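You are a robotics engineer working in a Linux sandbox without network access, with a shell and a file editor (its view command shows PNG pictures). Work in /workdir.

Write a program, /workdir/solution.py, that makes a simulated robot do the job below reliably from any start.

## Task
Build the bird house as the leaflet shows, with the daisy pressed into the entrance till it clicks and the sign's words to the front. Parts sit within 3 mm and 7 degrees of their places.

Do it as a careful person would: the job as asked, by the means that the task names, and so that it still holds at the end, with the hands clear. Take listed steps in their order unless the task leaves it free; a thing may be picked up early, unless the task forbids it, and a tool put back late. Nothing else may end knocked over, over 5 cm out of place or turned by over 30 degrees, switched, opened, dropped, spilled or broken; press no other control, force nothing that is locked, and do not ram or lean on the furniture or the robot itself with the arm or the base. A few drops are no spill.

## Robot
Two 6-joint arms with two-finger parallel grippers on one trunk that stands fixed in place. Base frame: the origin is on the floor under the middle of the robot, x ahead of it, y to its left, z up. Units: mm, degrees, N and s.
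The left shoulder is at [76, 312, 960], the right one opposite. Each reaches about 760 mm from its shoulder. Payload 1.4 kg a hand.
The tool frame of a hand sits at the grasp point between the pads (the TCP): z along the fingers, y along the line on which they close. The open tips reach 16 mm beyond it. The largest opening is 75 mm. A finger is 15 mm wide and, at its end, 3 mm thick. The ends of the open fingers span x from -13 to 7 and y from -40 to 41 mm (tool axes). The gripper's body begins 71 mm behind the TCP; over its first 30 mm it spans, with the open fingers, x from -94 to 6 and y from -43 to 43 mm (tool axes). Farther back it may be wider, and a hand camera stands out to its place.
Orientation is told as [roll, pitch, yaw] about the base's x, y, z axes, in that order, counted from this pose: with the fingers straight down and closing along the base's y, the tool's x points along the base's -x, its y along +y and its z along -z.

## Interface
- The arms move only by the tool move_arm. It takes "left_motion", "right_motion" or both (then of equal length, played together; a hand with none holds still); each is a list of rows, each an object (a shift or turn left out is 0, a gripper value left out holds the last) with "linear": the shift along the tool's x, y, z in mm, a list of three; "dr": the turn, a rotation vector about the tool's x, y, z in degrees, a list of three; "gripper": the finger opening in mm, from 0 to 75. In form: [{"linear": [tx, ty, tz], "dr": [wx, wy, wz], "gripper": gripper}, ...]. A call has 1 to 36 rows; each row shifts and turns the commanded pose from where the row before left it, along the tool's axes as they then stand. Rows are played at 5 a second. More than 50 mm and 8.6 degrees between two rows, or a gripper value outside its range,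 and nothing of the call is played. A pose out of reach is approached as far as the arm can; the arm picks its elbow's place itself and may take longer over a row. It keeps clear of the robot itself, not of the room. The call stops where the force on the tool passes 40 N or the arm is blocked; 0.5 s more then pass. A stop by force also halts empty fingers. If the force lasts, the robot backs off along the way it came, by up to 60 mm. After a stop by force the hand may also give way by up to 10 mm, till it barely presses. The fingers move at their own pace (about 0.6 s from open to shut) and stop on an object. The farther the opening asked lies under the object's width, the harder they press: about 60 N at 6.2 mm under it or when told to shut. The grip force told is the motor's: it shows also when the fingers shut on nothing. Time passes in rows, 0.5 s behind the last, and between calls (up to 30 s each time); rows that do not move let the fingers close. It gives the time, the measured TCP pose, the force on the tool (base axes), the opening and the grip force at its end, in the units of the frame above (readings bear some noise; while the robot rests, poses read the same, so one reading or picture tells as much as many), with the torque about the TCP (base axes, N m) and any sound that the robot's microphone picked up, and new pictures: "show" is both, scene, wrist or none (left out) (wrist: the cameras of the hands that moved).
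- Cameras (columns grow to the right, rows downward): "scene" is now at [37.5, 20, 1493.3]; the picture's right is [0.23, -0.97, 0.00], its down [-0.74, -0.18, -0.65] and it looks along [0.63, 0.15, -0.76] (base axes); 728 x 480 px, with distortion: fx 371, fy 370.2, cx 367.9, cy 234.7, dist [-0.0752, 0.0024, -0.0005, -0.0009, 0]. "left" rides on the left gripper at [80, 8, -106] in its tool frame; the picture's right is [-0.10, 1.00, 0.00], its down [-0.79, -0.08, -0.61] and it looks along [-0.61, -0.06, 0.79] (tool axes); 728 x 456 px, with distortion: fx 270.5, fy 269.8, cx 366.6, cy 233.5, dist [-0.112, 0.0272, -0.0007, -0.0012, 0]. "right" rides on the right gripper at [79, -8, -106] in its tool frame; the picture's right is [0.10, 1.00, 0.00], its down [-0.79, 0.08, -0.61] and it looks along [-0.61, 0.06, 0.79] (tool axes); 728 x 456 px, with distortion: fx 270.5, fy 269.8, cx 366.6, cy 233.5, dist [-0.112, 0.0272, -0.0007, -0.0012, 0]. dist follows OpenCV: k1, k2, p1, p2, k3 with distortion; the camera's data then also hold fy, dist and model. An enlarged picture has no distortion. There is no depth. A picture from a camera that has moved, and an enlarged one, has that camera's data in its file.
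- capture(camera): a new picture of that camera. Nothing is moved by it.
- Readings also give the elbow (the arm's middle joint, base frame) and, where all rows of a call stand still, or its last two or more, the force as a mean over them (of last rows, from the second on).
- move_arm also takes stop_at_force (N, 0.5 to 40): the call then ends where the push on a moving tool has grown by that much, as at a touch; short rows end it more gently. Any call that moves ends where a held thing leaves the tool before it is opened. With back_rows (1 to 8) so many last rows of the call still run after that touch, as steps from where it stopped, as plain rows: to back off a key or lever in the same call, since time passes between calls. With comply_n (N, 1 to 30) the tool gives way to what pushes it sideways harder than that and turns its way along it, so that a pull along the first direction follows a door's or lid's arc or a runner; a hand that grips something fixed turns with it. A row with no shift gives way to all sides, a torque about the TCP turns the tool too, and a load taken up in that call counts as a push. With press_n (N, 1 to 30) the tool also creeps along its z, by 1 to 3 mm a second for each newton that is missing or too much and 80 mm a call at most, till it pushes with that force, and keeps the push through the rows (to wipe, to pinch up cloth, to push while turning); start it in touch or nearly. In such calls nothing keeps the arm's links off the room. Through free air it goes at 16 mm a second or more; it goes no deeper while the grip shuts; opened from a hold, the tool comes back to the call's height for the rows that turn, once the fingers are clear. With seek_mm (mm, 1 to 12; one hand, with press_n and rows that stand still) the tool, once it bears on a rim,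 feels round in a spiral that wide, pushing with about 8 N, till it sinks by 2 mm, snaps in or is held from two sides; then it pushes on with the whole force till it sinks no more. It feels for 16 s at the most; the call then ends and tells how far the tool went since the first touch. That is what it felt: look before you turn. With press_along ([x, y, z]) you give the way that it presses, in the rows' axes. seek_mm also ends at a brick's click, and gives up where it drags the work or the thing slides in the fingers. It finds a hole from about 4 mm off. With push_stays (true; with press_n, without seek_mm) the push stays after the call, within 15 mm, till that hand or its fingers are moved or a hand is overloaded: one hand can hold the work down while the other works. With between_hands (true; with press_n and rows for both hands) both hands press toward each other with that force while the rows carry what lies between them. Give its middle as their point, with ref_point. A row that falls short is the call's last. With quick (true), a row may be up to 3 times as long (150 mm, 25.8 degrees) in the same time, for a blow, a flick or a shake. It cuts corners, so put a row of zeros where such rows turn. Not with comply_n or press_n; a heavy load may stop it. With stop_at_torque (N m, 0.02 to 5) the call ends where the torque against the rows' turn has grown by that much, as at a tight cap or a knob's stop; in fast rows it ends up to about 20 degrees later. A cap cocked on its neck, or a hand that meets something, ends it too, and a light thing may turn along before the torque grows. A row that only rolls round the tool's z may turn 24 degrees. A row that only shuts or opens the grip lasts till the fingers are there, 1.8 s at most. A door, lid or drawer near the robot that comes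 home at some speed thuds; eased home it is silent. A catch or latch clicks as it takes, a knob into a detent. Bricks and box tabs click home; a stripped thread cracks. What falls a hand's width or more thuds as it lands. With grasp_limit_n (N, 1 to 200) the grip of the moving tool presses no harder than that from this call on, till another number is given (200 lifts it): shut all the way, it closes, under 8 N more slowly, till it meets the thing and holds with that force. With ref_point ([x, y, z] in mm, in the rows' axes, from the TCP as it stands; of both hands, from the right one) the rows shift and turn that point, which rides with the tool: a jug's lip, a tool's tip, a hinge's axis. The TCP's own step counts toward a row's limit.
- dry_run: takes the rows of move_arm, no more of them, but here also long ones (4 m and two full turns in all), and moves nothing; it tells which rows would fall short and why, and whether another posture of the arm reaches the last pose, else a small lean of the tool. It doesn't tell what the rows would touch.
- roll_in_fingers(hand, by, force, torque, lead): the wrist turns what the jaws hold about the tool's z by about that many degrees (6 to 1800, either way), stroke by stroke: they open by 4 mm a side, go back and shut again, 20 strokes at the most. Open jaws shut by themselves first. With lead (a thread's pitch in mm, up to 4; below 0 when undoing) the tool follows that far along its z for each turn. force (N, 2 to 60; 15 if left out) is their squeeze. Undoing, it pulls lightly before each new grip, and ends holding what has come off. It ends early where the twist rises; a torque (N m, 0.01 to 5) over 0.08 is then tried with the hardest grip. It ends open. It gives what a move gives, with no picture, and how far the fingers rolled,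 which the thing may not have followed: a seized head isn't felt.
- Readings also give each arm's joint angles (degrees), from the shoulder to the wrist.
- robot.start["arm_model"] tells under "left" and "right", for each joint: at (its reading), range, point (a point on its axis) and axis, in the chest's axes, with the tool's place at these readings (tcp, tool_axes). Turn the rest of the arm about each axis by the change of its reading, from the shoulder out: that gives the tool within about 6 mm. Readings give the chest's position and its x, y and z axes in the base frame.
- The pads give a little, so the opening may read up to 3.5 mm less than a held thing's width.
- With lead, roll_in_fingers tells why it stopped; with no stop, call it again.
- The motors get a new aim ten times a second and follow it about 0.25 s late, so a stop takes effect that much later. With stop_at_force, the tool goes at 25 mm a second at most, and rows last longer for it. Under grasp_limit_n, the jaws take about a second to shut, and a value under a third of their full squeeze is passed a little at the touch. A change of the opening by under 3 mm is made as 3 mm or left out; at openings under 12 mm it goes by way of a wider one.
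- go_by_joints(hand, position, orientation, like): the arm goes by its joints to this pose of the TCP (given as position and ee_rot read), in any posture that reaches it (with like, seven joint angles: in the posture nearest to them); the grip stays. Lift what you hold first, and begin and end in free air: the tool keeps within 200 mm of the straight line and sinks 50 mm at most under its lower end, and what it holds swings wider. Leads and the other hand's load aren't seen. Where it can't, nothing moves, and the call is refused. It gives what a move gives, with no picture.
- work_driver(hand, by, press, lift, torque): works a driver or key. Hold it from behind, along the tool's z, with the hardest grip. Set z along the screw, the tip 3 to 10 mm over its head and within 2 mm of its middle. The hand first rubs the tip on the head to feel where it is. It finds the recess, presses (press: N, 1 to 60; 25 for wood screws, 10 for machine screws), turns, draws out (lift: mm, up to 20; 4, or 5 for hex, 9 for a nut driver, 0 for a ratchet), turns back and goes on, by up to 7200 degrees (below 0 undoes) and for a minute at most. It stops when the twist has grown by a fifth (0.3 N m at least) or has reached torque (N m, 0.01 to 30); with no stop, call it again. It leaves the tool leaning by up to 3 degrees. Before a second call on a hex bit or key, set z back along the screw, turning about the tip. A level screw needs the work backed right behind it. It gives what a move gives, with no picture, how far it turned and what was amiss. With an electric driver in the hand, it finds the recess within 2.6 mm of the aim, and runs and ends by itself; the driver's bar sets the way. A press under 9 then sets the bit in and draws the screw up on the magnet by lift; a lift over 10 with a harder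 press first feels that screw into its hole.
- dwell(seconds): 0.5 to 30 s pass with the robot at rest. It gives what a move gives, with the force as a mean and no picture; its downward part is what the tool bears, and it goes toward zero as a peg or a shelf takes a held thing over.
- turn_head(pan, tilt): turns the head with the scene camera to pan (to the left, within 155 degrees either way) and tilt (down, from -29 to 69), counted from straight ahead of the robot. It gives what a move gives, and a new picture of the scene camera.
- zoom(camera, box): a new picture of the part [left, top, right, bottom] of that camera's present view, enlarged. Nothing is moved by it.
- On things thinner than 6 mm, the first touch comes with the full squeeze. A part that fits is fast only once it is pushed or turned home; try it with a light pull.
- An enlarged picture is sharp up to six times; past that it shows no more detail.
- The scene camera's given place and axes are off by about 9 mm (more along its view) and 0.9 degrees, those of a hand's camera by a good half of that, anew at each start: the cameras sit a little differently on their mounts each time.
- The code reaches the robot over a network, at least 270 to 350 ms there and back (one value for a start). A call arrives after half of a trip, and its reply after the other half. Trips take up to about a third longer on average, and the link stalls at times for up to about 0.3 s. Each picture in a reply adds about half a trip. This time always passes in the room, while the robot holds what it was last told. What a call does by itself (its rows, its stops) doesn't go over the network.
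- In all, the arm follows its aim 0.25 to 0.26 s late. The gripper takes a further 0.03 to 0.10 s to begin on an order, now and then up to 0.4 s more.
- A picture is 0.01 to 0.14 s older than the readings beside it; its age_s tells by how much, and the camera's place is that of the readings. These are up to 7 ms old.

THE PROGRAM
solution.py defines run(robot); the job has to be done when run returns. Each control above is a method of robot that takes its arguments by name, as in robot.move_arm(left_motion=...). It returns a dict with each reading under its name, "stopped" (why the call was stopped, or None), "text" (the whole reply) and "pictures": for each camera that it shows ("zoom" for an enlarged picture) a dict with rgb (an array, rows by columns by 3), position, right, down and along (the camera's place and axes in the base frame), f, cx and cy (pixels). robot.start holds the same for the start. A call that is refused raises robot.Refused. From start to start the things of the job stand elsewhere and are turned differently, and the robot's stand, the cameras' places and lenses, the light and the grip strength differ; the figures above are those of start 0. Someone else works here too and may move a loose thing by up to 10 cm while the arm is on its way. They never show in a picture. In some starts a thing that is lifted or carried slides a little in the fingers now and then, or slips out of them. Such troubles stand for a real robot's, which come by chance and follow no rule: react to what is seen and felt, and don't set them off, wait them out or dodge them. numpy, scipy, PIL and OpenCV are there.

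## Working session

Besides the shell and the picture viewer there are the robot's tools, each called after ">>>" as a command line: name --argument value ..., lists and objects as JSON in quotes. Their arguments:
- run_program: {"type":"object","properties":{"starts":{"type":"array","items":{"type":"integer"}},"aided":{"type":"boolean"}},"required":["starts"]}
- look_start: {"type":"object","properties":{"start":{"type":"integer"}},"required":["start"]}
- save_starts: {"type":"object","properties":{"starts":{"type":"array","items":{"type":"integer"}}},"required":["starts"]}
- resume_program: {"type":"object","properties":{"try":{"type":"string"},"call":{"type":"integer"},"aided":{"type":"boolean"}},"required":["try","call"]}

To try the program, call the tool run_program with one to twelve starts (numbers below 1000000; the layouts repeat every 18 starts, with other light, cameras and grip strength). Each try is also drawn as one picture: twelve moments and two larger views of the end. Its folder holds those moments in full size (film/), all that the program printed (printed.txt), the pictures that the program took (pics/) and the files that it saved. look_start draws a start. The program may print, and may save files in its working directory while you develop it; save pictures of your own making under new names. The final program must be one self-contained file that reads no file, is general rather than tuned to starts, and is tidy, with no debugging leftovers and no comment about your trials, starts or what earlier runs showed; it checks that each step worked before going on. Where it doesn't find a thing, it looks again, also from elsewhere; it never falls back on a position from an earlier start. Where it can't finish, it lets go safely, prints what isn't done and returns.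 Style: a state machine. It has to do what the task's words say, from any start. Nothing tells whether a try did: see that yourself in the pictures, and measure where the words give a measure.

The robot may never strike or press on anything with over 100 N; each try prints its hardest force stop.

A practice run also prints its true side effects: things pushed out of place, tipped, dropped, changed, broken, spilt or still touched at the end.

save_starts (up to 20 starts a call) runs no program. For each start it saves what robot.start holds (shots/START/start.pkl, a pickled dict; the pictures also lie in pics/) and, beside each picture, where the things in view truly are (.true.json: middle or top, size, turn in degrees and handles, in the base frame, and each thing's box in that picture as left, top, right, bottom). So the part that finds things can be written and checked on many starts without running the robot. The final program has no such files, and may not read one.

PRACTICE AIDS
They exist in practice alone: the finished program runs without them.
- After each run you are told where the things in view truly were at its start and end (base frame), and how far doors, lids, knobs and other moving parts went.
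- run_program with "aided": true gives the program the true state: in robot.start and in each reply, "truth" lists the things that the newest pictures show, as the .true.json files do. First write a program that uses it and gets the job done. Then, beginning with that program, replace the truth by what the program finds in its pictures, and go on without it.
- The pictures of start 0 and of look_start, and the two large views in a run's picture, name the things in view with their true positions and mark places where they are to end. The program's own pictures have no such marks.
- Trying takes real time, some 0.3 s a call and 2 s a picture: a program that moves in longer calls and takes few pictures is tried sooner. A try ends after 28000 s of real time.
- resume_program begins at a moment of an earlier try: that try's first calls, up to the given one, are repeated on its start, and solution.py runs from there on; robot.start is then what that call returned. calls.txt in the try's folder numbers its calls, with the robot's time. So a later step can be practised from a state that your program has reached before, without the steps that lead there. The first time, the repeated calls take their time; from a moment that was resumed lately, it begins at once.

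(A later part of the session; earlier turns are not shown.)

```bash
cd /workdir && cat src/f_scene.py
```

```text
# ---------------------------------------------------------------- what stands where

MAP_STEP, MAP_LEVEL = 3.0, 753.0
MAP_CORNER = np.array([130.0, -720.0])
MAP = np.stack(np.meshgrid(np.arange(MAP_CORNER[0], 860, MAP_STEP), np.arange(MAP_CORNER[1], 720, MAP_STEP),
                           [MAP_LEVEL]), -1)[:, :, 0]
BASES = {"plate": PLATE, **BOARDS}
SURE = 0.47  # the share of its edges that has to show for a thing to count as seen
TOLERANCE = 2.7


def nearest_twin(kind, pose, wanted):
    return min((pose @ twin for twin in kind.twins), key=lambda twin: norm(rotvec(inv(twin) @ wanted)))


def seated(kind, slot, seat):
    """Whether a part is in its slot. What sways is set right afterwards, so it may be farther off."""
    middle = shift(kind.shape.middle)
    miss = offset(nearest_twin(kind, slot, seat) @ middle, seat @ middle)
    return norm(miss[:3] / ((4.5, 12, 4) if kind in CROWN else TOLERANCE)) < 1 and norm(miss[3:]) < 6.3


class Chart:
    """A view laid flat on the table, in which things are looked for by their colour and size."""

    def __init__(self, view):
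        self.eye = view.pose[:3, 3]
        points = apply(inv(view.pose), MAP)
        pixels = view.pixels(points)
        self.shown = view.inside(pixels) & (points[..., 2] > 0.5 * norm(points))
        self.tones = np.log(view.sample(view.soft(0.8), pixels)) @ TONES
        tones = self.tones[self.shown]
        self.table = np.median(tones[tones[:, 0] >= np.median(tones[:, 0])], 0)

    def likeness(self, colour):
        away = norm(self.tones[..., 1:] - self.table[1:] - colour) / (0.04 + 0.4 * norm(colour))
        return np.float32(np.exp(-away ** 2) * self.shown)

    def changes(self, other):
        return np.float32(np.clip(norm(cv2.GaussianBlur(self.tones - other.tones, (0, 0), 0.8)) / 0.05 - 1, 0, 1))

    def outlines(self, shape, pose):
        """The chart's polygons that a shape covers."""
        found = []
        for solid in shape.solids:
            rays = apply(pose, solid.edges()[:, 0]) - self.eye
            flat = self.eye[:2] + rays[:, :2] * ((MAP_LEVEL - self.eye[2]) / np.minimum(rays[:, 2:], -20))
            found.append(cv2.convexHull(np.float32((flat - MAP_CORNER) / MAP_STEP))[:, 0])
        return found

    def mask(self, things, size=MAP.shape[:2], corner=0):
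        mask = np.zeros(size, np.float32)
        for shape, pose in things:
            for outline in self.outlines(shape, pose):
                cv2.fillConvexPoly(mask, np.int32((outline - corner) * 16), 1.0, shift=4)
        return mask

    def likely(self, likeness, shape, poses, places=4):
        """Shifts each pose to where its shape covers most of the likeness. Gives the best ones, place by place."""
        found = []
        for pose in poses:
            points = np.concatenate(self.outlines(shape, pose))
            corner = np.floor(points.min(0)) - 5
            stamp = self.mask([(shape, pose)], np.int32(points.max(0) - corner + 6)[::-1], corner)
            rim = cv2.dilate(stamp, np.ones((7, 7))) - stamp
            scores = cv2.filter2D(likeness, -1, stamp / stamp.sum() - 0.7 * rim / rim.sum(), anchor=(0, 0),
                                  borderType=cv2.BORDER_CONSTANT)
            scale = MAP_STEP * (self.eye[2] - apply(pose, shape.middle)[2]) / (self.eye[2] - MAP_LEVEL)
            for _ in range(places):
                _, score, _, cell = cv2.minMaxLoc(scores)
                cv2.circle(scores, cell, 15, -1.0, -1)
                found.append((score, shift(*(cell - corner) * scale, 0) @ pose))
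        groups = []
        for score, pose in sorted(found, key=lambda pair: -pair[0]):
            near = [g for g in groups if norm(apply(g[0], shape.middle) - apply(pose, shape.middle)) < 40]
            if near:
                near[0].append(pose)
            elif score > 0.08 and len(groups) < places:
                groups.append([pose])
        return groups


class Part:
    """A part of the kit. Once built in, it has a step of the leaflet and a seat on the plate.

    A loose one has a pose, if that is known, and the shift out that frees it; last is where it was last seen.
    """

    def __init__(self, kind):
        self.kind, self.pose, self.step, self.seat = kind, None, None, None
        self.out, self.held, self.last = Z * RISE, False, None

    def lose(self, last):
        self.pose, self.step, self.out, self.held, self.last = None, None, Z * RISE, False, last


class Place:
    """Where a part can be put: a slot on a base, with the step of the leaflet that this does, if any."""

    def __init__(self, scene, base, slot, sink, step=None, guides=(), cost=0.0):
        self.base, self.slot, self.sink, self.step, self.guides, self.cost = base, slot, sink, step, guides, cost
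        self.pose = scene.bases[base] @ slot
        self.out = self.pose[:3, 2] * (sink + HOVER) if sink else Z * RISE


class Scene:
    """The plate, the boards and the parts, as the head's camera shows them."""

    def __init__(self, link):
        self.link, self.bases, self.parts = link, {}, [Part(step.kind) for step in STEPS]
        self.mounting, self.pans, self.view, self.chart = np.eye(4), [0, 18, -18], None, None
        self.origin = np.zeros(3)  # where the robot stands, in the frame of the head's camera

    @property
    def middle(self):
        return (self.bases["left"][:3, 3] + self.bases["right"][:3, 3]) / 2

    @property
    def scenery(self):
        return SCENERY, shift(*self.middle[:2], 0)

    @property
    def stand(self):
        return STAND, shift(self.origin)

    def built(self, step):
        return next((part for part in self.parts if part.step == step), None)

    def pose_of(self, part, plate=None):
        return part.pose if part.step is None else (self.bases["plate"] if plate is None else plate) @ part.seat

    def standing(self, *but):
        return [part for part in self.parts if part not in but and not part.held and self.pose_of(part) is not None]

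    def cover(self, *but, plate=None):
        """What may hide things from a camera."""
        return ([(part.kind.shape, self.pose_of(part, plate)) for part in self.standing(*but)]
                + [(BASES[name], plate if name == "plate" and plate is not None else pose)
                   for name, pose in self.bases.items() if name not in but])

    def obstacles(self, *but):
        return ([TABLE, self.stand, self.scenery]
                + [(BASES[name], pose) for name, pose in self.bases.items() if name not in but]
                + [(part.kind.solid, self.pose_of(part)) for part in self.standing(*but)])

    def house(self, *but):
        """The built-in parts as one shape on the plate."""
        return Shape([solid.moved(part.seat) for part in self.standing(*but) if part.step is not None
                      for solid in part.kind.shape.solids])

    def nearest_base(self, point):
        return min(self.bases, key=lambda name: BASES[name].distance(self.bases[name], [point])[0])

    def ground(self, point):
        """The height of the plate, board or table under a point."""
        return max([TABLE_TOP] + [pose[2, 3] for name, pose in self.bases.items()
                                  if BASES[name].solids[0].holds(apply(inv(pose), [point])[:, :2])[0]])

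    def grounded(self, kind, pose, eye):
        """The pose, shifted along the line of sight till the part rests on what is under it."""
        points = apply(pose, kind.shape.points)
        lowest = points[:, 2].min()
        foot = points[points[:, 2] < lowest + 1].mean(0)
        return shift((eye - foot) * (self.ground(foot) - lowest) / (eye - foot)[2]) @ pose

    def close_view(self, shape, pose, margin=10):
        view = self.link.enlarge("scene", self.view, apply(inv(self.view.pose) @ pose, shape.points), margin)
        view.pose = self.view.pose
        return view

    def survey(self):
        """Brings all places up to date; the arms have to be out of the way."""
        first, before = not self.bases, self.chart
        self.view = View(self.link.call("turn_head", pan=self.pans[0], tilt=52)["pictures"]["scene"])
        self.view.pose = self.view.pose @ self.mounting
        if first:
            self.gauge()
        self.find_bases(Chart(self.view), 6.0 if first else 0.3)
        if first:
            self.level()
        self.chart = Chart(self.view)
        changes = None if before is None else self.chart.changes(before)
        for part in self.standing():
            if part.step is None and changes is not None:
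                mask = self.chart.mask([(part.kind.solid, part.pose)])
                if (changes * mask).sum() > 0.1 * mask.sum():
                    self.confirm(part)
        self.find_in_holders()
        for part in self.missing():
            self.find_in_slot(part) or self.hunt(part, self.chart, changes, self.close_view)
        self.inspect(changes)

    def missing(self):
        return [part for part in self.parts if self.pose_of(part) is None and not part.held]

    def inspect(self, changes):
        """Makes sure that the built-in parts are in their seats; one that shows elsewhere is loose again."""
        built = [part for part in self.standing() if part.step is not None and part.kind is not A_DAISY]
        view = built and self.close_view(self.house(), self.bases["plate"], 12)
        for part in built:
            pose, step, seen = self.pose_of(part), part.step, self.measure(part, view)
            if seen.support < 0.4 and seen.shown > 20:
                part.lose(pose)
                if not (self.find_in_slot(part) or self.hunt(part, self.chart, changes, self.close_view)):
                    part.step = step

    def measure(self, part, view):
        """Sights a built-in part. If it has swayed or leans, that is its seat from now on."""
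        kind, pose, cover = part.kind, self.pose_of(part), self.cover(part)
        slot = nearest_twin(kind, self.slot(part.step).pose, pose)
        seen = other = locate([view], kind.shape, pose, np.array(kind.wobble) * 2, None, cover, pose)
        if kind in CROWN:
            other = locate([view], kind.shape, slot, (4, 4, 0.3, 1, 1.5, 3), ((6, 0.5), (12, 0.5), *[None] * 4),
                           cover, slot)
        elif kind is A_POST and seen.support < 0.8 and seen.shown > 20:
            other = locate([view], kind.shape, slot, (1, 1, 1, 4, 4, 4), (None, None, None, (6, 0.5), (6, 0.5), None),
                           cover, slot)
        if other.support > max(0.55, seen.support + (-0.1 if kind in CROWN else 0.12)):
            part.seat = inv(self.bases["plate"]) @ other.pose
            return other
        return seen

    def askew(self, strictness):
        """The built-in parts that have to be set right, each with the motion that does it."""
        plate, found = self.bases.get("plate"), []
        crown = [part for part in self.standing() if part.step is not None and part.kind in CROWN]
        sways = [STEPS[part.step].slot[:2, 3] - part.seat[:2, 3] for part in crown]
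        if self.built(ROOF_STEP) and norm(sways).max() > strictness:
            found.append((self.built(ROOF_STEP), plate @ shift(*np.mean(sways, 0), 0) @ inv(plate)))
        for post in filter(None, map(self.built, range(len(POST_HOLES)))):
            slot = nearest_twin(A_POST, STEPS[post.step].slot, post.seat)
            if not seated(A_POST, slot, post.seat):
                found.append((post, plate @ slot @ inv(plate @ post.seat)))
        return found

    def find_bases(self, chart, height_spread):
        spread, bases = (8, 8, height_spread, height_spread / 6, height_spread / 6, 5), dict(self.bases)
        for name, shape in BASES.items():
            cover = [(part.kind.shape, self.pose_of(part)) for part in self.standing()] + [self.stand]
            for guesses in self.base_guesses(chart, name, bases):
                view = self.close_view(shape, guesses[0], 20) if name == "plate" else self.view
                best = locate([view], shape, guesses, spread, across(view, guesses, 12, 1.5, 6, 1.5), cover)
                if best.support < 0.7:
                    beside = [shift(11 * way) @ best.pose for way in (X, -X, Y, -Y)]
                    best = better(best, locate([view], shape, beside, spread, across(view, beside, 6, 1.5, 3, 1.5),
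                                               cover), 0.03)
                if best.support > SURE:
                    bases[name] = standing(*best.pose[:2, 3], guesses[0][2, 3], yaw_of(best.pose))
                    break
            else:
                self.pans.append(self.pans.pop(0))
                raise Trouble(f"the {name if name == 'plate' else name + ' board'} is not to be seen")
        self.bases = bases

    @staticmethod
    def base_guesses(chart, name, bases):
        if name in bases:
            yield [bases[name]]
        if name == "plate":
            poses = [standing(450, 0, PLATE_TOP, yaw) for yaw in range(0, 180, 6)]
            for group in chart.likely(chart.likeness(LAWN), PLATE, poses, 2):
                yield [group[0], group[0] @ turn(Z * 180)]
        else:
            side = 1 if name == "left" else -1
            likeness = chart.likeness(BROWN) * np.float32(side * (MAP[..., 1] - bases["plate"][1, 3]) > 0)
            poses = [standing(450, 300 * side, BOARD_TOP, yaw) for yaw in range(-120, -59, 3)]
            for group in chart.likely(likeness, BOARD, poses, 2):
                yield group[:1]

    def remount(self, motion):
        """Takes in that the camera is so far from where it is told to be."""
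        pose = motion @ self.view.pose
        self.mounting, self.view.pose = self.mounting @ inv(self.view.pose) @ pose, pose

    def gauge(self):
        """Corrects the camera's height by the size at which it shows the plate."""
        for poses in self.base_guesses(Chart(self.view), "plate", {}):
            view, sight = self.close_view(PLATE, poses[0], 20), (self.view.pose - poses[0])[:3, 3]
            guesses = [shift(sight * share) @ pose for pose in poses for share in np.linspace(-0.06, 0.06, 7)]
            seen = locate([view], PLATE, guesses, (8, 8, 8, 1.3, 1.3, 5), across(view, poses, 12, 1.5, 6, 1.5),
                          [self.stand])
            if seen.support > SURE:
                self.remount(shift(0, 0, PLATE_TOP - seen.pose[2, 3]))
                return

    def level(self):
        """Corrects the camera's height and lean, so that the plate and the boards lie on the table."""
        names = list(self.bases)
        views = [self.close_view(BASES[name], self.bases[name]) for name in names]

        def tilted(v):
            return about(self.middle, nudge(np.r_[0, 0, v[:3], 0]))

        def moved(v, k):
            return self.bases[names[k]] @ standing(v[3 + 3 * k], v[4 + 3 * k], 0, v[5 + 3 * k])

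        items = [(view, BASES[name], lambda v, k=k: tilted(v) @ moved(v, k), [self.stand])
                 for k, name in enumerate(names) for view in (self.view, views[k])]
        fit = Fit(items[::2], [10, 1, 1] + [10, 10, 2] * 3).refine((10, 7, 5, 3))
        fit.items = Fit(items, fit.spread).items
        fit.refine((5, 3, 2, 2))
        self.remount(inv(tilted(fit.value)))
        self.bases = {name: moved(fit.value, k) for k, name in enumerate(names)}

    def sight(self, part, view, guesses, lean=0.5, doubt=1.0):
        return locate([view], part.kind.shape, guesses, (5 * doubt, 5 * doubt, lean + 0.5, lean, lean, 8),
                      across(view, guesses, 7 * doubt, 1, 9, 3), self.cover(part))

    def confirm(self, part):
        seen = self.sight(part, self.close_view(part.kind.shape, part.pose), part.pose)
        if seen.support > SURE:
            part.pose = seen.pose
        else:
            part.lose(part.pose)

    def home(self):
        """Where the plate is best built on: between the boards, facing the robot, within easy reach of both arms."""
        x, y = np.clip(self.origin[:2] + (430, 30), self.middle[:2] - (85, 28), self.middle[:2] + (85, 28))
        return standing(x, y, PLATE_TOP, -90)

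    def astray(self):
        """How far the plate is from home, in multiples of what does not matter."""
        return np.abs(offset(self.home(), self.bases["plate"]) / (12, 12, 9, 9, 9, 6)).max()

    def way_home(self):
        """The plate's poses on its way home; it makes wide turns midway between the boards."""
        plate, home, (x, y, _) = self.bases["plate"], self.home(), self.middle
        swing, path = wrap(yaw_of(home) - yaw_of(plate)), [plate]

        def slide(place):
            way = (place - path[-1][:3, 3]) * (1, 1, 0)
            path.extend([shift(way * share) @ path[-1] for share in np.linspace(0, 1, 1 + round(norm(way) / 12))[1:]])

        if abs(swing) > 30:
            slide(np.array([np.clip(home[0, 3], x - 50, x + 40), y, 0]))
        path += [path[-1] @ turn(Z * swing * share) for share in np.linspace(0, 1, 1 + round(abs(swing) / 5))[1:]]
        slide(home[:3, 3])
        return path

    def open_steps(self):
        return [step for step in range(len(STEPS)) if self.built(step) is None]

    def slot(self, step):
        kind, slot, guides = STEPS[step]
        return Place(self, "plate", slot, kind.sink, step, guides)

    def holders(self, kind, *but):
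        """The places in those of a kind's holders that hold no part."""
        places = [Place(self, side, shift(place), size[2] if kind.sink > 50 else kind.sink)
                  for side in BOARDS for other, place, size in HOLDERS[side] if other is kind]
        return [place for place in places if self.vacant(place, *but)]

    def vacant(self, place, *but):
        return all(norm((place.pose - self.pose_of(part))[:3, 3]) > 10 for part in self.standing(*but))

    def sockets(self, part, goal):
        """Where a part can be stood up on its way to its goal: holders, and the open slots of its kind."""
        kind = part.kind
        slots = [self.slot(step) for step in self.open_steps() if STEPS[step].kind is kind]
        slots = [slot for slot in slots if kind is A_BIRD or not slot.guides and slot.step != goal.step]
        return [Place(self, place.base, place.slot @ turn(Z * yaw), place.sink, None, place.guides, 2)
                for place in self.holders(kind, part) + slots if self.vacant(place, part)
                for yaw in range(0, 360 // len(kind.twins), 45 if kind is A_BIRD else 180)]

    def busy_spots(self):
        """Where the next step needs room: at its slot, and where the parts for it are or were last seen."""
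        step = self.open_steps()[0]
        poses = [part.last if part.pose is None else part.pose for part in self.parts
                 if part.kind is STEPS[step].kind and part.step is None]
        return np.array([pose[:3, 3] for pose in [self.slot(step).pose, *poses] if pose is not None])

    def rests(self, part):
        """Where a part can be laid down: near the plate if it is needed next, and else out of the way."""
        kind, places = part.kind, []
        needed = kind is STEPS[self.open_steps()[0]].kind
        spots, liking = (self.bases["plate"][None, :3, 3], -0.03) if needed else (self.busy_spots(), 0.3)
        for name, rest, yaw in itertools.product(BASES if needed else BOARDS, kind.rests, range(0, 360, 45)):
            if kind in (A_POST, A_BIRD) and rest[2, 2] > 0.9:
                continue
            base, (top, *holders) = self.bases[name], BASES[name].solids
            room = Room(self.obstacles(part, name) + [(holder, base) for holder in map(hull, holders)])
            slots = np.array([standing(x, y, 0, yaw) @ rest for x, y in grid((110, 27.5), (110, 27.5))])
            inside = (np.abs(placed(kind.balls, slots)[..., :2]) < top.outline.max(0) - 5).all((1, 2))
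            outlines = placed(kind.balls, base @ slots) * (1, 1, 0, 0)
            low, high = (room.gap(outlines + (0, 0, base[2, 3] + z, radius)) for z, radius in ((10, 0), (70, 20)))
            away = norm((base @ slots)[:, None, :2, 3] - spots[:, :2]).min(1)
            merit = np.where(inside & (low > 8), low + high / 2 + liking * away, -np.inf)
            if np.isfinite(merit.max()):
                places.append(Place(self, name, slots[merit.argmax()], 0, cost=4 if needed else 12 - merit.max() / 12))
        return places

    def find_in_holders(self):
        guessed = []
        for part in self.missing():
            for place in self.holders(part.kind)[:1]:
                part.pose = place.pose
                guessed.append(part)
        for part in guessed:
            guesses = [part.pose @ turn(Z * yaw) for yaw in range(0, 360 if part.kind is A_BIRD else 1, 15)]
            best = self.sight(part, self.close_view(part.kind.shape, part.pose), guesses)
            part.pose = best.pose if best.support > SURE else None

    def find_in_slot(self, part):
        """Looks for a part in the open slot at which it was last seen. Tells whether it is there, seated or not."""
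        kind = part.kind
        for place in map(self.slot, self.open_steps() if part.last is not None else ()):
            if STEPS[place.step].kind is kind and norm((place.pose - part.last)[:3, 3]) < 25:
                guesses = [place.pose @ nudge((0, 0, height, x, y, 0)) for height in {0, min(kind.sink, 11), kind.sink}
                           for x, y in grid((12, 12), (12, 12))]
                view = self.close_view(kind.shape, place.pose, 14)
                seen = locate([view], kind.shape, place.pose, np.array(kind.wobble) * 2, None, self.cover(part))
                if seen.support < 0.6:
                    seen = self.sight(part, view, guesses, 6)
                if seen.support > SURE:
                    self.settle(part, place, inv(self.bases["plate"]) @ seen.pose)
                    return True
        return False

    def settle(self, part, place, seat):
        """Notes where a part stands on a base. It is built in if it sits right, but the daisy only by its click."""
        part.pose, part.out = self.bases[place.base] @ seat, place.out
        if place.step is not None and part.kind is not A_DAISY and seated(part.kind, place.slot, seat):
            part.step, part.seat = place.step, seat

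    def hunt(self, part, chart, changes, close_view):
        """Looks for a part everywhere, in all the ways in which it can lie. Tells whether it is found."""
        kind = part.kind
        side = "left" if any(holder[0] is kind for holder in HOLDERS["left"]) else "right"
        near = self.bases[side][:2, 3] if part.last is None else part.last[:2, 3]
        poses = [standing(*near, MAP_LEVEL, yaw) @ rest for rest in kind.rests
                 for yaw in range(0, 360 // len(kind.twins) if abs(rest[2, 2]) > 0.9 else 360, 15)]
        free = 1 - chart.mask([(p.kind.solid, self.pose_of(p)) for p in self.standing()] + [self.scenery])
        free *= np.abs(MAP[..., 1] - self.middle[1]) < 580
        likeness, best = chart.likeness(kind.colour) * free, Sighting(None, SURE, 0)
        enough = 0.55 if part.last is None else 0.8
        for likeness in ([] if changes is None else [(likeness + 0.3 * free) * changes]) + [likeness]:
            for group in chart.likely(likeness, kind.patch, poses):
                if best.support < enough:
                    guesses = [self.grounded(kind, pose, chart.eye) for pose in group[:48]]
                    view = close_view(kind.shape, guesses[0], 14)
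                    best = better(best, self.sight_loose(part, view, guesses, enough), 0)
        part.pose = best.pose
        return best.pose is not None

    def sight_loose(self, part, view, guesses, enough):
        """Fits a part that rests flat or, if that does not fit well enough, propped up on something."""
        kind, eye = part.kind, view.pose[:3, 3]
        flat = self.grounded(kind, self.sight(part, view, guesses, 0.3).pose, eye)
        seen = better(self.sight(part, view, flat, 0.3), self.sight(part, view, guesses, 4))
        if 0.25 < seen.support < enough:
            seen = better(seen, self.sight(part, view, guesses, 2, 2.5))
            for pose, yaw in ((flat, 0), (seen.pose, 0), (seen.pose, 180)):
                leans = [about(apply(pose, kind.patch.middle), turn(lean) @ turn(Z * yaw)) @ pose
                         for lean in grid((20, 10), (20, 10), None)]
                guesses = [self.grounded(kind, lean, eye) for lean in leans]
                seen = better(seen, self.sight(part, view, guesses, 4, 1.8), 0.03)
        return seen
```

```bash
cd /workdir && cat src/b_vision.py; cat dev/rp.py dev/probe.py; cat dev/t87.py; ls runs | tail -30
```

```text
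# ---------------------------------------------------------------- pictures and fitting shapes to them

# Turns the logarithms of red, green and blue into brightness and two colour contrasts, alike in any light.
TONES = np.float32([(1 / 3, 1 / 3, 1 / 3), (-2, 2, 0), (0.6, 0.6, -1.2)]).T
FAINT_EDGE = 0.07  # the strength at which an edge counts by half


class View:
    """One picture with its camera."""

    def __init__(self, picture):
        self.rgb = np.asarray(picture["rgb"])
        self.height, self.width = self.rgb.shape[:2]
        axes = np.array([picture["right"], picture["down"], picture["along"]]).T
        self.told = np.array(picture["position"])
        self.pose = frame(Rotation.from_matrix(axes).as_matrix(), self.told)
        self.focal = np.array([picture["f"], picture.get("fy", picture["f"])])
        self.centre = np.array([picture["cx"], picture["cy"]])
        self.dist = np.array(picture.get("dist", [0.0] * 5), float)
        self.layers = {}

    def pixels(self, points):
        """Where points, given in the camera's axes, show."""
        depth = np.maximum(points[..., 2], 1.0)
        x, y = (points[..., 0] / depth).clip(-2.5, 2.5), (points[..., 1] / depth).clip(-2.5, 2.5)
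        k1, k2, p1, p2, k3 = self.dist
        r2 = x * x + y * y
        gain = 1 + r2 * (k1 + r2 * (k2 + r2 * k3))
        u = x * gain + 2 * p1 * x * y + p2 * (r2 + 2 * x * x)
        v = y * gain + 2 * p2 * x * y + p1 * (r2 + 2 * y * y)
        return np.stack([u, v], -1) * self.focal + self.centre

    def inside(self, pixels, margin=3):
        return ((pixels > margin) & (pixels < (self.width - 1 - margin, self.height - 1 - margin))).all(-1)

    def soft(self, blur):
        if blur not in self.layers:
            self.layers[blur] = cv2.GaussianBlur(self.rgb.astype(np.float32), (0, 0), blur) + 25
        return self.layers[blur]

    def sample(self, image, pixels):
        shape = pixels.shape[:-1]
        flat = pixels.reshape(-1, 2).astype(np.float32)
        flat = np.pad(flat, ((0, -len(flat) % 512), (0, 0))).reshape(-1, 512, 2)
        values = cv2.remap(image, flat, None, cv2.INTER_LINEAR, borderMode=cv2.BORDER_REPLICATE)
        return values.reshape(-1, *image.shape[2:])[:int(np.prod(shape))].reshape(*shape, *image.shape[2:])


class Outline:
    """The edge points of a shape that a view shows, with the way in which they move in it."""

    def __init__(self, view, shape, pose, cover=(), only=None):
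        self.view = view
        local = inv(view.pose) @ pose
        eye = inv(local)[:3, 3]
        sight = unit(eye - shape.points)
        facing = (shape.normals * sight[:, None]).sum(2)
        keep = (facing.max(1) > 0.02) & ~(shape.rounded & (facing.min(1) > 0))
        rim = np.cross(sight, shape.along)
        keep &= norm(rim) > 0.15
        seen = apply(local, shape.points)
        keep &= view.inside(view.pixels(seen)) & (seen[:, 2] > 20)
        if only is not None:
            keep &= only(shape.points)
        index = np.flatnonzero(keep)
        lifted = shape.points[index] + 0.12 * shape.normals[index].sum(1) + 0.3 * sight[index]
        shown = ~shape.hides(np.eye(4), eye, lifted)
        lifted = apply(pose, lifted)
        for other, other_pose in cover:
            shown &= ~other.hides(other_pose, view.pose[:3, 3], lifted)
        index = index[shown]
        rim = unit(rim) * np.sign((rim * shape.normals.sum(1)).sum(1, keepdims=True))
        self.points = (shape.cores + shape.fillet * rim)[index]
        self.share = shape.share[index]
        self.pixels = view.pixels(apply(local, self.points))
        self.tangent = unit(view.pixels(apply(local, self.points + 0.2 * shape.along[index])) - self.pixels)
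        self.normal = self.tangent[:, ::-1] * (1, -1)

    def moves(self, pose):
        """How far each point moves across its edge when the shape goes to another pose."""
        pixels = self.view.pixels(apply(inv(self.view.pose) @ pose, self.points))
        return ((pixels - self.pixels) * self.normal).sum(1)

    def profile(self, reach, blur, step):
        """The strength of an edge at each distance across each point."""
        steps = np.arange(-round(reach / step) - 1, round(reach / step) + 2) * step
        across = self.pixels[:, None] + steps[:, None] * self.normal[:, None]
        image = self.view.soft(blur)
        rgb = sum(self.view.sample(image, across + k * blur * self.tangent[:, None]) for k in (-2, 0, 2)) / 3
        level = rgb.mean(1, keepdims=True) if reach < 16 else rgb[:, 1:-1]
        strength = norm((rgb[:, 2:] - rgb[:, :-2]) / level @ TONES) / (2 * step) * np.hypot(blur, 0.9) * 2.5
        return steps[1:-1], strength * self.view.inside(across[:, 1:-1], 1)

    def match(self, reach, blur):
        """For each point the distance to the likeliest edge, and how clear that edge is (0 to 1)."""
        step = max(0.5, blur / 2)
        steps, strength = self.profile(reach + step, blur, step)
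        left, mid, right = strength[:, :-2], strength[:, 1:-1], strength[:, 2:]
        clear = mid ** 2 / (mid ** 2 + FAINT_EDGE ** 2)
        merit = ((mid >= left) & (mid > right)) * clear * mid ** 0.25 * np.exp(-(steps[1:-1] / reach) ** 2)
        rows, best = np.arange(len(mid)), merit.argmax(1)
        left, mid, right = left[rows, best], mid[rows, best], right[rows, best]
        fine = (0.5 * (left - right) / np.minimum(left - 2 * mid + right, -1e-9)).clip(-1, 1)
        return steps[1:-1][best] + fine * step, clear[rows, best] * (merit[rows, best] > 0)


class Fit:
    """Fits unknowns so that shapes meet the edges in pictures.

    Each item is (view, shape, a function from the unknowns to the shape's pose, what may cover it, which points
    count). The spread tells how far each unknown may lie from zero.
    """

    def __init__(self, items, spread):
        self.items = [tuple(item) + ((), None)[len(item) - 3:] for item in items]
        self.spread = np.array(spread, float)
        self.value = np.zeros(len(self.spread))
        self.support, self.shown, self.merit = 0.0, 0.0, -1.0

    def outlines(self):
        found = [(Outline(view, shape, pose(self.value), cover, only), pose)
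                 for view, shape, pose, cover, only in self.items]
        return [(outline, pose) for outline, pose in found if len(outline.points)]

    def slopes(self, outlines):
        steps = np.diag(np.minimum(self.spread, 1.0) * 0.02)
        return np.concatenate([np.array([outline.moves(pose(self.value + step)) / step.sum() for step in steps]).T
                               for outline, pose in outlines])

    def search(self, trials, blur):
        """Goes to that one of many changes of the unknowns at which most edges are met."""
        outlines = self.outlines()
        if not outlines:
            return self
        pick = slice(None, None, 1 + sum(len(o.points) for o, _ in outlines) // 500)
        moves = np.float32(self.slopes(outlines)[pick]) @ np.float32(trials).T / (blur / 2)
        reach = min(int(np.abs(moves).max()) + 1, 300)
        strength = np.concatenate([o.profile(reach * blur / 2, blur, blur / 2)[1] for o, _ in outlines])[pick]
        share = np.concatenate([o.share for o, _ in outlines])[pick]
        clear = strength / (strength + 3 * FAINT_EDGE)
        clear = (clear - cv2.blur(clear, (21, 1))) * share[:, None]
        columns = (moves + reach + 0.5).astype(int).clip(0, 2 * reach)
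        merit = np.take_along_axis(clear, columns, 1).sum(0) / share.sum()
        merit -= 0.002 * (((self.value + trials) / self.spread) ** 2).sum(1)
        self.value, self.merit = self.value + trials[merit.argmax()], merit.max()
        return self

    def refine(self, reaches):
        """Draws the edges onto the likeliest ones within each of these reaches (in pixels) in turn."""
        for reach in reaches:
            outlines = self.outlines()
            if not outlines:
                self.support, self.shown = 0.0, 0.0
                return self
            blur = 0.8 if reach < 4 else 1.4 if reach < 10 else 2.4
            gap, clear = np.concatenate([o.match(reach, blur) for o, _ in outlines], 1)
            share = np.concatenate([o.share for o, _ in outlines])
            slopes = self.slopes(outlines)
            change = np.zeros(len(self.value))
            for scale in reach * np.array([1.0, 0.6, 0.4, 0.3, 0.3]):
                rest = gap - slopes @ change
                weight = share * clear / (1 + (rest / scale) ** 2) ** 2 / (2 * scale) ** 2
                normal = slopes.T @ (slopes * weight[:, None]) + np.diag(self.spread ** -2)
                change = np.linalg.solve(normal, slopes.T @ (weight * gap) - self.value / self.spread ** 2)
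            self.value = self.value + change
            met = share * clear * (np.abs(gap - slopes @ change) < 1.0)
            self.support, self.shown = met.sum() / max(share.sum(), 20), share.sum()
        return self


def grid(*axes):
    """All combinations of values; each axis is (half its range, its step), or None for zero alone."""
    ranges = [[0.0] if axis is None else np.arange(-round(axis[0] / axis[1]), round(axis[0] / axis[1]) + 1) * axis[1]
              for axis in axes]
    return np.stack(np.meshgrid(*ranges, indexing="ij"), -1).reshape(-1, len(axes))


Sighting = collections.namedtuple("Sighting", "pose support shown")


def locate(views, shape, guesses, spread, span=None, cover=(), axes=None):
    """Fits a shape near a guessed pose, or near the best of several.

    It shifts and turns in the given axes, or else about its middle. The span is the grid that is searched in the
    first view; further views add detail.
    """
    def begin(guess):
        pivot = shift(apply(guess, shape.middle)) if axes is None else axes
        local = inv(pivot) @ guess
        fit = Fit([(views[0], shape, lambda v: pivot @ nudge(v) @ local, cover)], spread)
        return fit.search(trials, 2.0) if span else fit

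    def finish(fit):
        fit.refine((10, 7, 5, 3, 2) if span else (5, 3, 2))
        fit.items = [(view, *fit.items[0][1:]) for view in views]
        fit.refine((5, 3, 2, 2) if len(views) > 1 else (2,))
        return Sighting(fit.items[0][2](fit.value), fit.support, fit.shown)

    trials = grid(*span) if span else None
    fits = sorted(map(begin, np.reshape(guesses, (-1, 4, 4))), key=lambda fit: -fit.merit)
    return max(map(finish, fits[:4]), key=lambda seen: seen.support)


def better(likely, other, margin=0.1):
    """The likelier of two sightings, unless the other fits clearly better."""
    return other if other.support > likely.support + margin else likely


def across(view, pose, reach, step, swing, turn_step):
    """The span of shifts across the line of sight to a pose, and of turns about the upright."""
    along = np.abs(np.reshape(pose, (-1, 4, 4))[0, :3, 3] - view.pose[:3, 3]).argmax()
    return *[None if axis == along else (reach, step) for axis in range(3)], None, None, (swing, turn_step)


def locate_widely(view, shape, pose, doubt, cover):
    """Fits a plate or a board that may be 40 mm and 6 degrees from the pose, times the doubt."""
    spread = np.array((20, 20, 12, 4, 4, 5)) * doubt
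    guesses = [shift(step * doubt) @ pose for step in grid((28, 28), (28, 28), (12, 12))]
    seen = locate([view], shape, guesses, spread, across(view, pose, *np.array((14, 2, 6, 2)) * doubt), cover)
    if seen.support > 0.8:
        return seen
    guesses = [seen.pose @ nudge(step * doubt) for step in grid(None, None, (6, 6), (3, 3), (3, 3), None)]
    return better(seen, locate([view], shape, guesses, spread / 2, across(view, pose, 6, 1, 3, 1), cover), 0)
# replay harness: job states with the recorded pictures and readings
exec(open('/workdir/dev/dv.py').read());exec(open('/workdir/dev/probe.py').read().split('_locate=')[0]);exec(open('/workdir/dev/st.py').read())
class Rec:
    def __init__(s,run):
        s.run=run;s.S,s.PL=states(run);s.lines={}
        s.notes={};n=0
        for l in open(f'/workdir/runs/{run}/spy.txt'):
            if l.startswith('#'): s.notes.setdefault(n,[]).append(l[1:].strip())
            else: n=int(l.split()[0]);s.lines[n]=l
        fs=sorted(glob.glob(f'/workdir/runs/{run}/pics/*.png'),key=lambda p:int(p.split('/')[-1].split('_')[0]));fs=[f for f in fs if '/000_' not in f]
        ns=[n for n,l in s.lines.items() if l.split()[1] in ('capture','zoom','turn_head')]
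        s.files=dict(zip(ns,fs[len(fs)-len(ns):]));s.keys=list(s.S)
    def job(s,key,n=None):
        j=state(s.S,key);link=type('L',(),{})();link.latest={}
        for o in (j,j.scene,*j.hands): o.link=link
        s.at(j,key[0] if n is None else n);return j
    def at(s,j,n):
        for h in j.hands:
            ps=[p for p in s.PL if p[1]==h.name and p[0]<=n]
            if not ps:
                if f'{h.name}_position' not in j.link.latest:
                    T=h.chain.forward(h.parking)[0][0]
                    j.link.latest.update({f'{h.name}_position':T[:3,3],f'{h.name}_ee_rot':Rotation.from_matrix((T@DOWN)[:3,:3]).as_euler('xyz',degrees=True),f'{h.name}_joint angles':np.insert(h.parking[0],2,0),f'{h.name}_finger_gap':75})
                continue
            p=ps[-1];gap=float(re.search(r'gap=([\d.]+)',s.lines[p[0]]).group(1))
            j.link.latest.update({f'{h.name}_position':p[3][:3,3],f'{h.name}_ee_rot':Rotation.from_matrix((p[3]@DOWN)[:3,:3]).as_euler('xyz',degrees=True),f'{h.name}_joint angles':np.insert(p[4],2,0),f'{h.name}_finger_gap':gap})
    def view(s,hand,n):
        v=load(s.files[n]);v.pose=hand.pose@hand.mount;v.call=n;return v
    def places(s):
        """(job, hand, views, call) of every look at a held part and its place"""
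        for k,key in enumerate(s.keys):
            if key[1] in('carry','insert'):
                end=s.keys[k+1][0] if k+1<len(s.keys) else 10**6
                ns=[n for n in range(key[0]+1,min(end,max(s.lines))+1) if n in s.files and n+1 in s.files and n-1 not in s.files]
                if ns: j=s.job(key)
                for n in ns:
                    s.at(j,n);h=j.plan.arm
                    yield j,h,[s.view(h,n),s.view(h,n+1)],n+1
RUNS=['028_start21','028_start25','028_start4','028_start44','028_start6','029_start11','029_start12','029_start21','029_start25','029_start4','029_start5']
def inspections(R):
    """(job before the survey with its new bases, the house's view, call)"""
    L=pickle.load(open(f'/workdir/runs/{R.run}/log.pkl','rb'))
    for k,key in enumerate(R.keys[:-1]):
        if key[1]=='survey' and R.keys[k+1][1]=='choose':
            j=R.job(key);after=state(R.S,R.keys[k+1])
            if not any(p.step is not None for p in j.scene.parts): continue
            j.scene.bases=after.scene.bases
            for p,q in zip(j.scene.parts,after.scene.parts):
                if p.step is None: p.pose,p.step,p.seat=q.pose,q.step,q.seat
            es=[e for e in L if key[0]<e[0]<=R.keys[k+1][0] and e[6] is not None]
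            if es:
                v=load(R.files[es[0][2][0][0]]);v.pose=es[0][2][0][1];yield j,v,es[0][0]


import pickle, base64, io, os, zlib
KN={'corner post':A_POST,'side wall':A_WALL,'plain gable':A_GABLE,'entrance gable':AN_ENTRANCE,'daisy ring':A_DAISY,'garden sign':A_SIGN,'picket fence':A_FENCE,'pitched roof':A_ROOF,'wooden bird':A_BIRD}
NAMES={id(k.shape):k.name for k in KN.values()};NAMES.update({id(v):k for k,v in BASES.items()})
_locate=locate
_vis=open('vision.txt','w')
def locate(views,shape,pose,spread,span=None,cover=(),axes=None):
    s=_locate(views,shape,pose,spread,span,cover,axes);pose=min(np.reshape(pose,(-1,4,4)),key=lambda p:norm(offset(p,s.pose)))
    _vis.write(f"{SPY._n} {NAMES.get(id(shape),'house')} sup={s.support:.2f} n={s.shown:.0f} d={offset(pose,s.pose)} at={s.pose[:3,3].round(1)} yaw={yaw_of(s.pose):.1f} up={s.pose[2,2]:.2f}\n");_vis.flush()
    LOG.append((SPY._n,NAMES.get(id(shape),'house'),[(getattr(v,'call',None),v.pose) for v in views],pose,s.pose,s.support,axes))
    return s
_vinit=View.__init__
def _vi(self,picture): _vinit(self,picture);self.call=SPY._n
View.__init__=_vi
def note(*a): SPY._f.write('# '+' '.join(map(str,a))+'\n');SPY._f.flush()
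_play=Arm.play
PLAYS=[]
def _p(s,*a,**k):
    r=_play(s,*a,**k);PLAYS.append((SPY._n,s.name,s.aim,s.read,s.joints,s.force,np.array(s.reading('ft_torque'))));return r
Arm.play=_p
def report(sc):
    print('bases',{k:(v[:2,3].round(1).tolist(),round(float(yaw_of(v)),1)) for k,v in sc.bases.items()})
    for p in sc.parts:
        T=sc.pose_of(p)
        print('  ',p.kind.name,p.step,None if T is None else (apply(T,p.kind.shape.middle).round(1),round(float(yaw_of(T)),1),round(float(np.degrees(np.arccos(min(1,T[2,2])))),1)))

class _Pk(pickle.Pickler):
    def persistent_id(s,o):
        if isinstance(o,Kind): return 'K'+o.name
        if isinstance(o,Link): return 'L'
        if isinstance(o,type) and globals().get(o.__name__) is o: return 'T'+o.__name__
        if isinstance(o,np.ndarray) and o.size>20000: return 'N'
class _Un(pickle.Unpickler):
    def persistent_load(s,i):
        return {'K':lambda:[k for k in KN.values() if k.name==i[1:]][0],'L':lambda:s.link,'T':lambda:globals()[i[1:]],'N':lambda:None}[i[0]]()
def save_state(job,name):
    b=io.BytesIO();_Pk(b).dump(job);STATES[SPY._n,name]=zlib.compress(b.getvalue())
STATES={};RESUME=None
def resumed(robot):
    name,blob=RESUME;u=_Un(io.BytesIO(zlib.decompress(base64.b64decode(blob))));u.link=Link(robot);job=u.load();job.scene.chart=None
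    if 'left_position' not in u.link.latest: u.link.call('dwell',seconds=0.5)
    return job,getattr(job,name)
def _wrap(name):
    f=getattr(Job,name)
    def g(s):
        note(name,s.part and s.part.kind.name,s.plan and s.plan.goal.step,*([f'{s.plan.arm.name[0].upper()}{s.plan.grasp.width:.0f}/{s.plan.grasp.tilt}'] if s.plan else []));save_state(s,name);return f(s)
    g.__name__=name;setattr(Job,name,g)
for _n,_f in list(vars(Job).items()):
    if callable(_f) and _f.__code__.co_argcount==1 and _n!='run': _wrap(_n)
_sp=Hand.sight_place
def _sight_place(s,plan,base):
    b,g=_sp(s,plan,base);P=s.pose@s.hold;k=s.part.kind
    note('  mouth',(apply(inv(g)@P,k.mouth)-k.mouth-(0,0,plan.goal.sink)).round(1).tolist(),'rot',rotvec(inv(g)@P).round(1),'lag',offset(s.read,s.aim).round(1)[:3]);return b,g
Hand.sight_place=_sight_place
_ld=Hand.lead
def _lead(s,goal,c):
    r=_ld(s,goal,c)
    if c[-1][2]<0: note('  rub' if len(c)>9 else '  lead',round(c[-1][2],1),'->',offset(goal,s.pose@s.hold).round(1))
    return r
Hand.lead=_lead
_fl=Hand.felt
def _felt(s,goal,sink,touches):
    g=_fl(s,goal,sink,touches)
    if touches: note('  felt',str(offset(goal,g)[:3].round(1).tolist()).replace(' ',''))
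    return g
Hand.felt=_felt
_ph=Hand.push_home
def _push(s,goal,*a):
    try: _ph(s,goal,*a)
    finally: note('  push_home',offset(goal,s.pose@s.hold).round(1))
Hand.push_home=_push
_ss=Hand.sight_seat
def _seat(s,part,plan):
    r=_ss(s,part,plan);note('  seat',r is not None and (seated(part.kind,plan.goal.slot,r),offset(nearest_twin(part.kind,plan.goal.slot,r),r).round(1)));return r
Hand.sight_seat=_seat
_print=print
def print(*a,**k):
    _print(*a,**k)
    if a and str(a[0]).startswith('Setback'): note(*a);_print('   at call',SPY._n)
def run(robot):
    if RESUME: job,state=resumed(robot);job.run(state)
    else: job=Job(robot);job.run(job.survey)
PATIENCE=12
exec(open('/workdir/dev/rp.py').read())
def key(R,name,lo): return [k for k in R.keys if k[1]==name and k[0]>=lo][0]
for run,n in (('044_start241',388),('044_start245',1021)):
    R=Rec(run);j=R.job(key(R,'choose',n));h=j.holder;k=h.part.kind;g=h.present_grasp()
    print(run,k.name,h.lens.pixels(apply(inv(g.hand@h.mount),np.r_[k.mouth,k.mouth-20*Z])).round(),shows_mouth(h,k,g))
    for pl in [j.scene.slot(j.scene.open_steps()[0])]+j.scene.holders(k):
        print('   ',pl.base,[round(w.cost,1) for w in ways(h,k,[g],pl.pose,pl.out,h.room(),PLACE_PLAY,sink=pl.sink).values()])
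R=Rec('044_start245');j=R.job(key(R,'choose',160));h=j.hands[0];goal=j.scene.slot(0);print(j.scene.bases['plate'][:3,3],j.scene.home()[:3,3],j.scene.middle)
for part in j.scene.standing():
    if part.kind is A_POST and part.step is None:
        room=h.room(part);pk=pick_ways(h,part,usable_grasps(h,A_POST),room);pw=place_ways(h,A_POST,usable_grasps(h,A_POST),goal,room)
        print(part.pose[:3,3],'picks',sorted(g.tilt for g in pk),'places',[(g.tilt,round(w.cost,1),round(h.solve([w.part@g.hand])[0][0,2])) for g,w in pw.items()])
042_start218
042_start219
042_start220
042_start221
042_start222
042_start223
043_start224
043_start225
043_start226
043_start227
043_start228
043_start229
043_start230
043_start231
043_start232
043_start233
043_start234
043_start235
044_start236
044_start237
044_start238
044_start239
044_start240
044_start241
044_start242
044_start243
044_start244
044_start245
044_start246
044_start247
```

```bash
cd /workdir && cat st.sh sp.sh dev/t83.py; grep -n "Setback\|^# \(pick\|carry\|insert\|choose\)" runs/044_start242/spy.txt | head -60
```

```text
#!/bin/bash
# st.sh RUNPREFIX : states of each start in short
for d in runs/$1*; do echo "== $d: $(grep -E '^# (pick|turn_plate|set_right|Setback|search|stow|give_up|DROP)' $d/spy.txt | sed 's/# //; s/pick //; s/ None//; s/side //; s/ gable//' | tr '\n' ';')"; grep -o "^[0-9]* .*stopped=stopped[^{]*" $d/spy.txt | sed 's/ move_arm.*stopped=/ /'; grep "heard" $d/spy.txt | sed -E "s/^([0-9]+).*'heard': '([^']*)'.*/\1:\2/" | tr '\n' ' '; echo; done
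#!/bin/bash
# sp.sh run from to : short spy log
awk -v a=${2:-0} -v b=${3:-99999} '$1!="#"{n=$1} n>=a && n<=b' runs/$1/spy.txt | grep -v -E "^[0-9]+ (capture|zoom)" | sed 's/stopped=None {}//; s/move_arm//; s/_motion//; s/ g=[0-9.]*//; s/[{}'"'"']//g; s/, / /g; s/  */ /g' | cut -c1-${4:-200}
import glob,re,numpy as np,collections
R=collections.defaultdict(list)
for f in sorted(glob.glob('/workdir/runs/03[6-9]*/spy.txt')+glob.glob('/workdir/runs/04[2-9]*/spy.txt')):
    L=open(f).read().split('\n');moves=[]
    for l in L:
        if 'move_arm' in l and ' p=' in l: moves.append(l)
        if l.startswith('# steady') and len(moves)>1 and prev.split()[1:2]==['move_arm']:
            g=lambda l,k:np.array(eval(re.search(k+r'=(\[[^]]*\])',l).group(1)))
            a,b=moves[-2:];d=g(b,' p')-g(a,' p');k=re.sub(r' (\d+|None) .*','',l[9:])
            R[k].append((round(d[2],1),d[:2].round(1).tolist(),(g(b,' r')-g(a,' r')).round(1).tolist(),g(b,' f')[2],f.split('/')[-2],b.split()[0],l.split()[-1]))
        prev=l
for k,v in R.items():
    v.sort();z=np.array([x[0] for x in v]);print(k,len(v),np.percentile(z,[0,2,10,50,90]))
    if 'wall' in k or 'gable' in k or k=='post':
        for x in v[:5]: print('    ',x)
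64:# choose None None
66:# pick post 2 L20/30
79:# carry post 2 L20/30
86:# insert post 2 L20/30
130:# choose post None
162:# choose post None
194:# choose post None
196:# pick post 0 L20/40
208:# carry post 0 L20/40
214:# Setback: the post has slid in the fingers.
228:# choose post None
230:# carry post 0 L20/0.0
238:# insert post 0 L20/0.0
272:# choose post None
274:# pick post 1 L20/30
283:# carry post 1 L20/30
293:# insert post 1 L20/30
332:# choose post None
334:# pick post 3 L20/30
343:# carry post 3 L20/30
350:# insert post 3 L20/30
388:# choose post None
390:# pick side wall 4 L71/45
406:# carry side wall 4 L71/45
413:# insert side wall 4 L71/45
458:# choose side wall None
460:# pick side wall 5 L71/40
470:# carry side wall 5 L71/40
479:# Setback: the plate or board is not where it was.
483:# Setback: the left arm was stopped on its way.
490:# Setback: the left board is not to be seen.
496:# Setback: the left board is not to be seen.
502:# Setback: the left board is not to be seen.
508:# Setback: the left board is not to be seen.
514:# Setback: the left board is not to be seen.
520:# Setback: the left board is not to be seen.
526:# Setback: the left board is not to be seen.
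532:# Setback: the left board is not to be seen.
```

```bash
cd /workdir && ./sp.sh 044_start242 458 484 220; python dev/t83.py; awk '$1>=460 && $1<=470' runs/044_start242/vision.txt
```

```text
post 289 [18.9   26.428 30.    31.8   33.5  ]
     (np.float64(18.9), [-0.3, -0.9], [-1.5, 0.5, 1.5], np.float64(-1.2), '044_start245', '428', 'R20/50')
     (np.float64(23.1), [-0.9, -2.3], [0.6, 1.0, -0.5], np.float64(-0.3), '042_start220', '129', 'R20/50')
     (np.float64(25.5), [-1.9, -1.6], [0.5, 0.8, -0.3], np.float64(-0.9), '036_start130', '126', 'R20/50')
     (np.float64(25.6), [-1.4, -0.9], [0.3, 0.7, -0.1], np.float64(-0.4), '043_start232', '148', 'R20/30')
     (np.float64(26.2), [-1.1, -2.9], [0.3, 1.1, -0.2], np.float64(-2.2), '038_start147', '141', 'R20/40')
side wall 145 [17.   26.54 27.9  30.4  32.76]
     (np.float64(17.0), [-8.7, -2.2], [-0.9, 2.8, 0.9], np.float64(-4.6), '044_start242', '352', 'L71/40')
     (np.float64(25.2), [-2.4, 1.1], [-0.8, 0.5, -0.3], np.float64(-0.7), '044_start245', '640', 'L71/70')
     (np.float64(26.1), [-2.9, -2.0], [-0.3, 1.2, 0.2], np.float64(-1.6), '036_start134', '298', 'L71/45')
     (np.float64(26.6), [-2.2, -0.8], [-0.3, 0.9, 0.2], np.float64(-1.9), '039_start152', '315', 'L71/40')
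     (np.float64(27.0), [-1.9, 0.9], [0.6, 0.9, -0.4], np.float64(-1.3), '039_start155', '262', 'L71/50')
plain gable 70 [24.4  24.8  25.49 28.85 32.2 ]
     (np.float64(24.4), [-2.0, -0.3], [0.1, 1.0, -0.1], np.float64(-1.1), '043_start227', '397', 'L71/40')
     (np.float64(24.8), [-2.9, -0.9], [-0.4, 1.2, 0.2], np.float64(-1.6), '043_start230', '307', 'L71/40')
     (np.float64(24.8), [-2.9, 0.0], [-0.3, 1.1, 0.2], np.float64(-0.2), '043_start224', '368', 'L71/40')
     (np.float64(25.1), [-2.1, -0.9], [-0.5, 1.2, 0.2], np.float64(-1.2), '042_start221', '334', 'L71/40')
     (np.float64(25.3), [-1.7, -1.5], [-0.4, 0.9, 0.2], np.float64(-1.2), '039_start164', '336', 'L71/40')
entrance gable 69 [23.4   24.432 26.3   29.3   32.4  ]
     (np.float64(23.4), [-2.1, 0.4], [0.2, 1.2, -0.2], np.float64(-2.3), '039_start152', '416', 'L71/40')
     (np.float64(24.0), [-2.7, 0.9], [0.2, 1.1, -0.2], np.float64(-1.4), '036_start134', '406', 'L71/40')
     (np.float64(25.2), [-2.9, 0.4], [0.4, 1.0, -0.2], np.float64(-0.5), '043_start227', '453', 'L71/40')
     (np.float64(25.4), [-0.3, -0.2], [0.3, 0.9, -0.2], np.float64(1.0), '039_start155', '433', 'L71/40')
     (np.float64(25.6), [-1.9, 1.0], [0.3, 1.1, -0.2], np.float64(0.0), '038_start151', '450', 'L71/40')
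daisy 69 [27.1   27.408 28.5   30.6   32.22 ]
sign 69 [25.7   27.896 29.3   31.6   33.36 ]
fence 171 [20.   22.42 24.5  32.2  33.9 ]
roof 67 [21.5   21.992 23.    26.7   29.5  ]
bird 122 [15.3  15.9  20.6  27.15 31.18]
```

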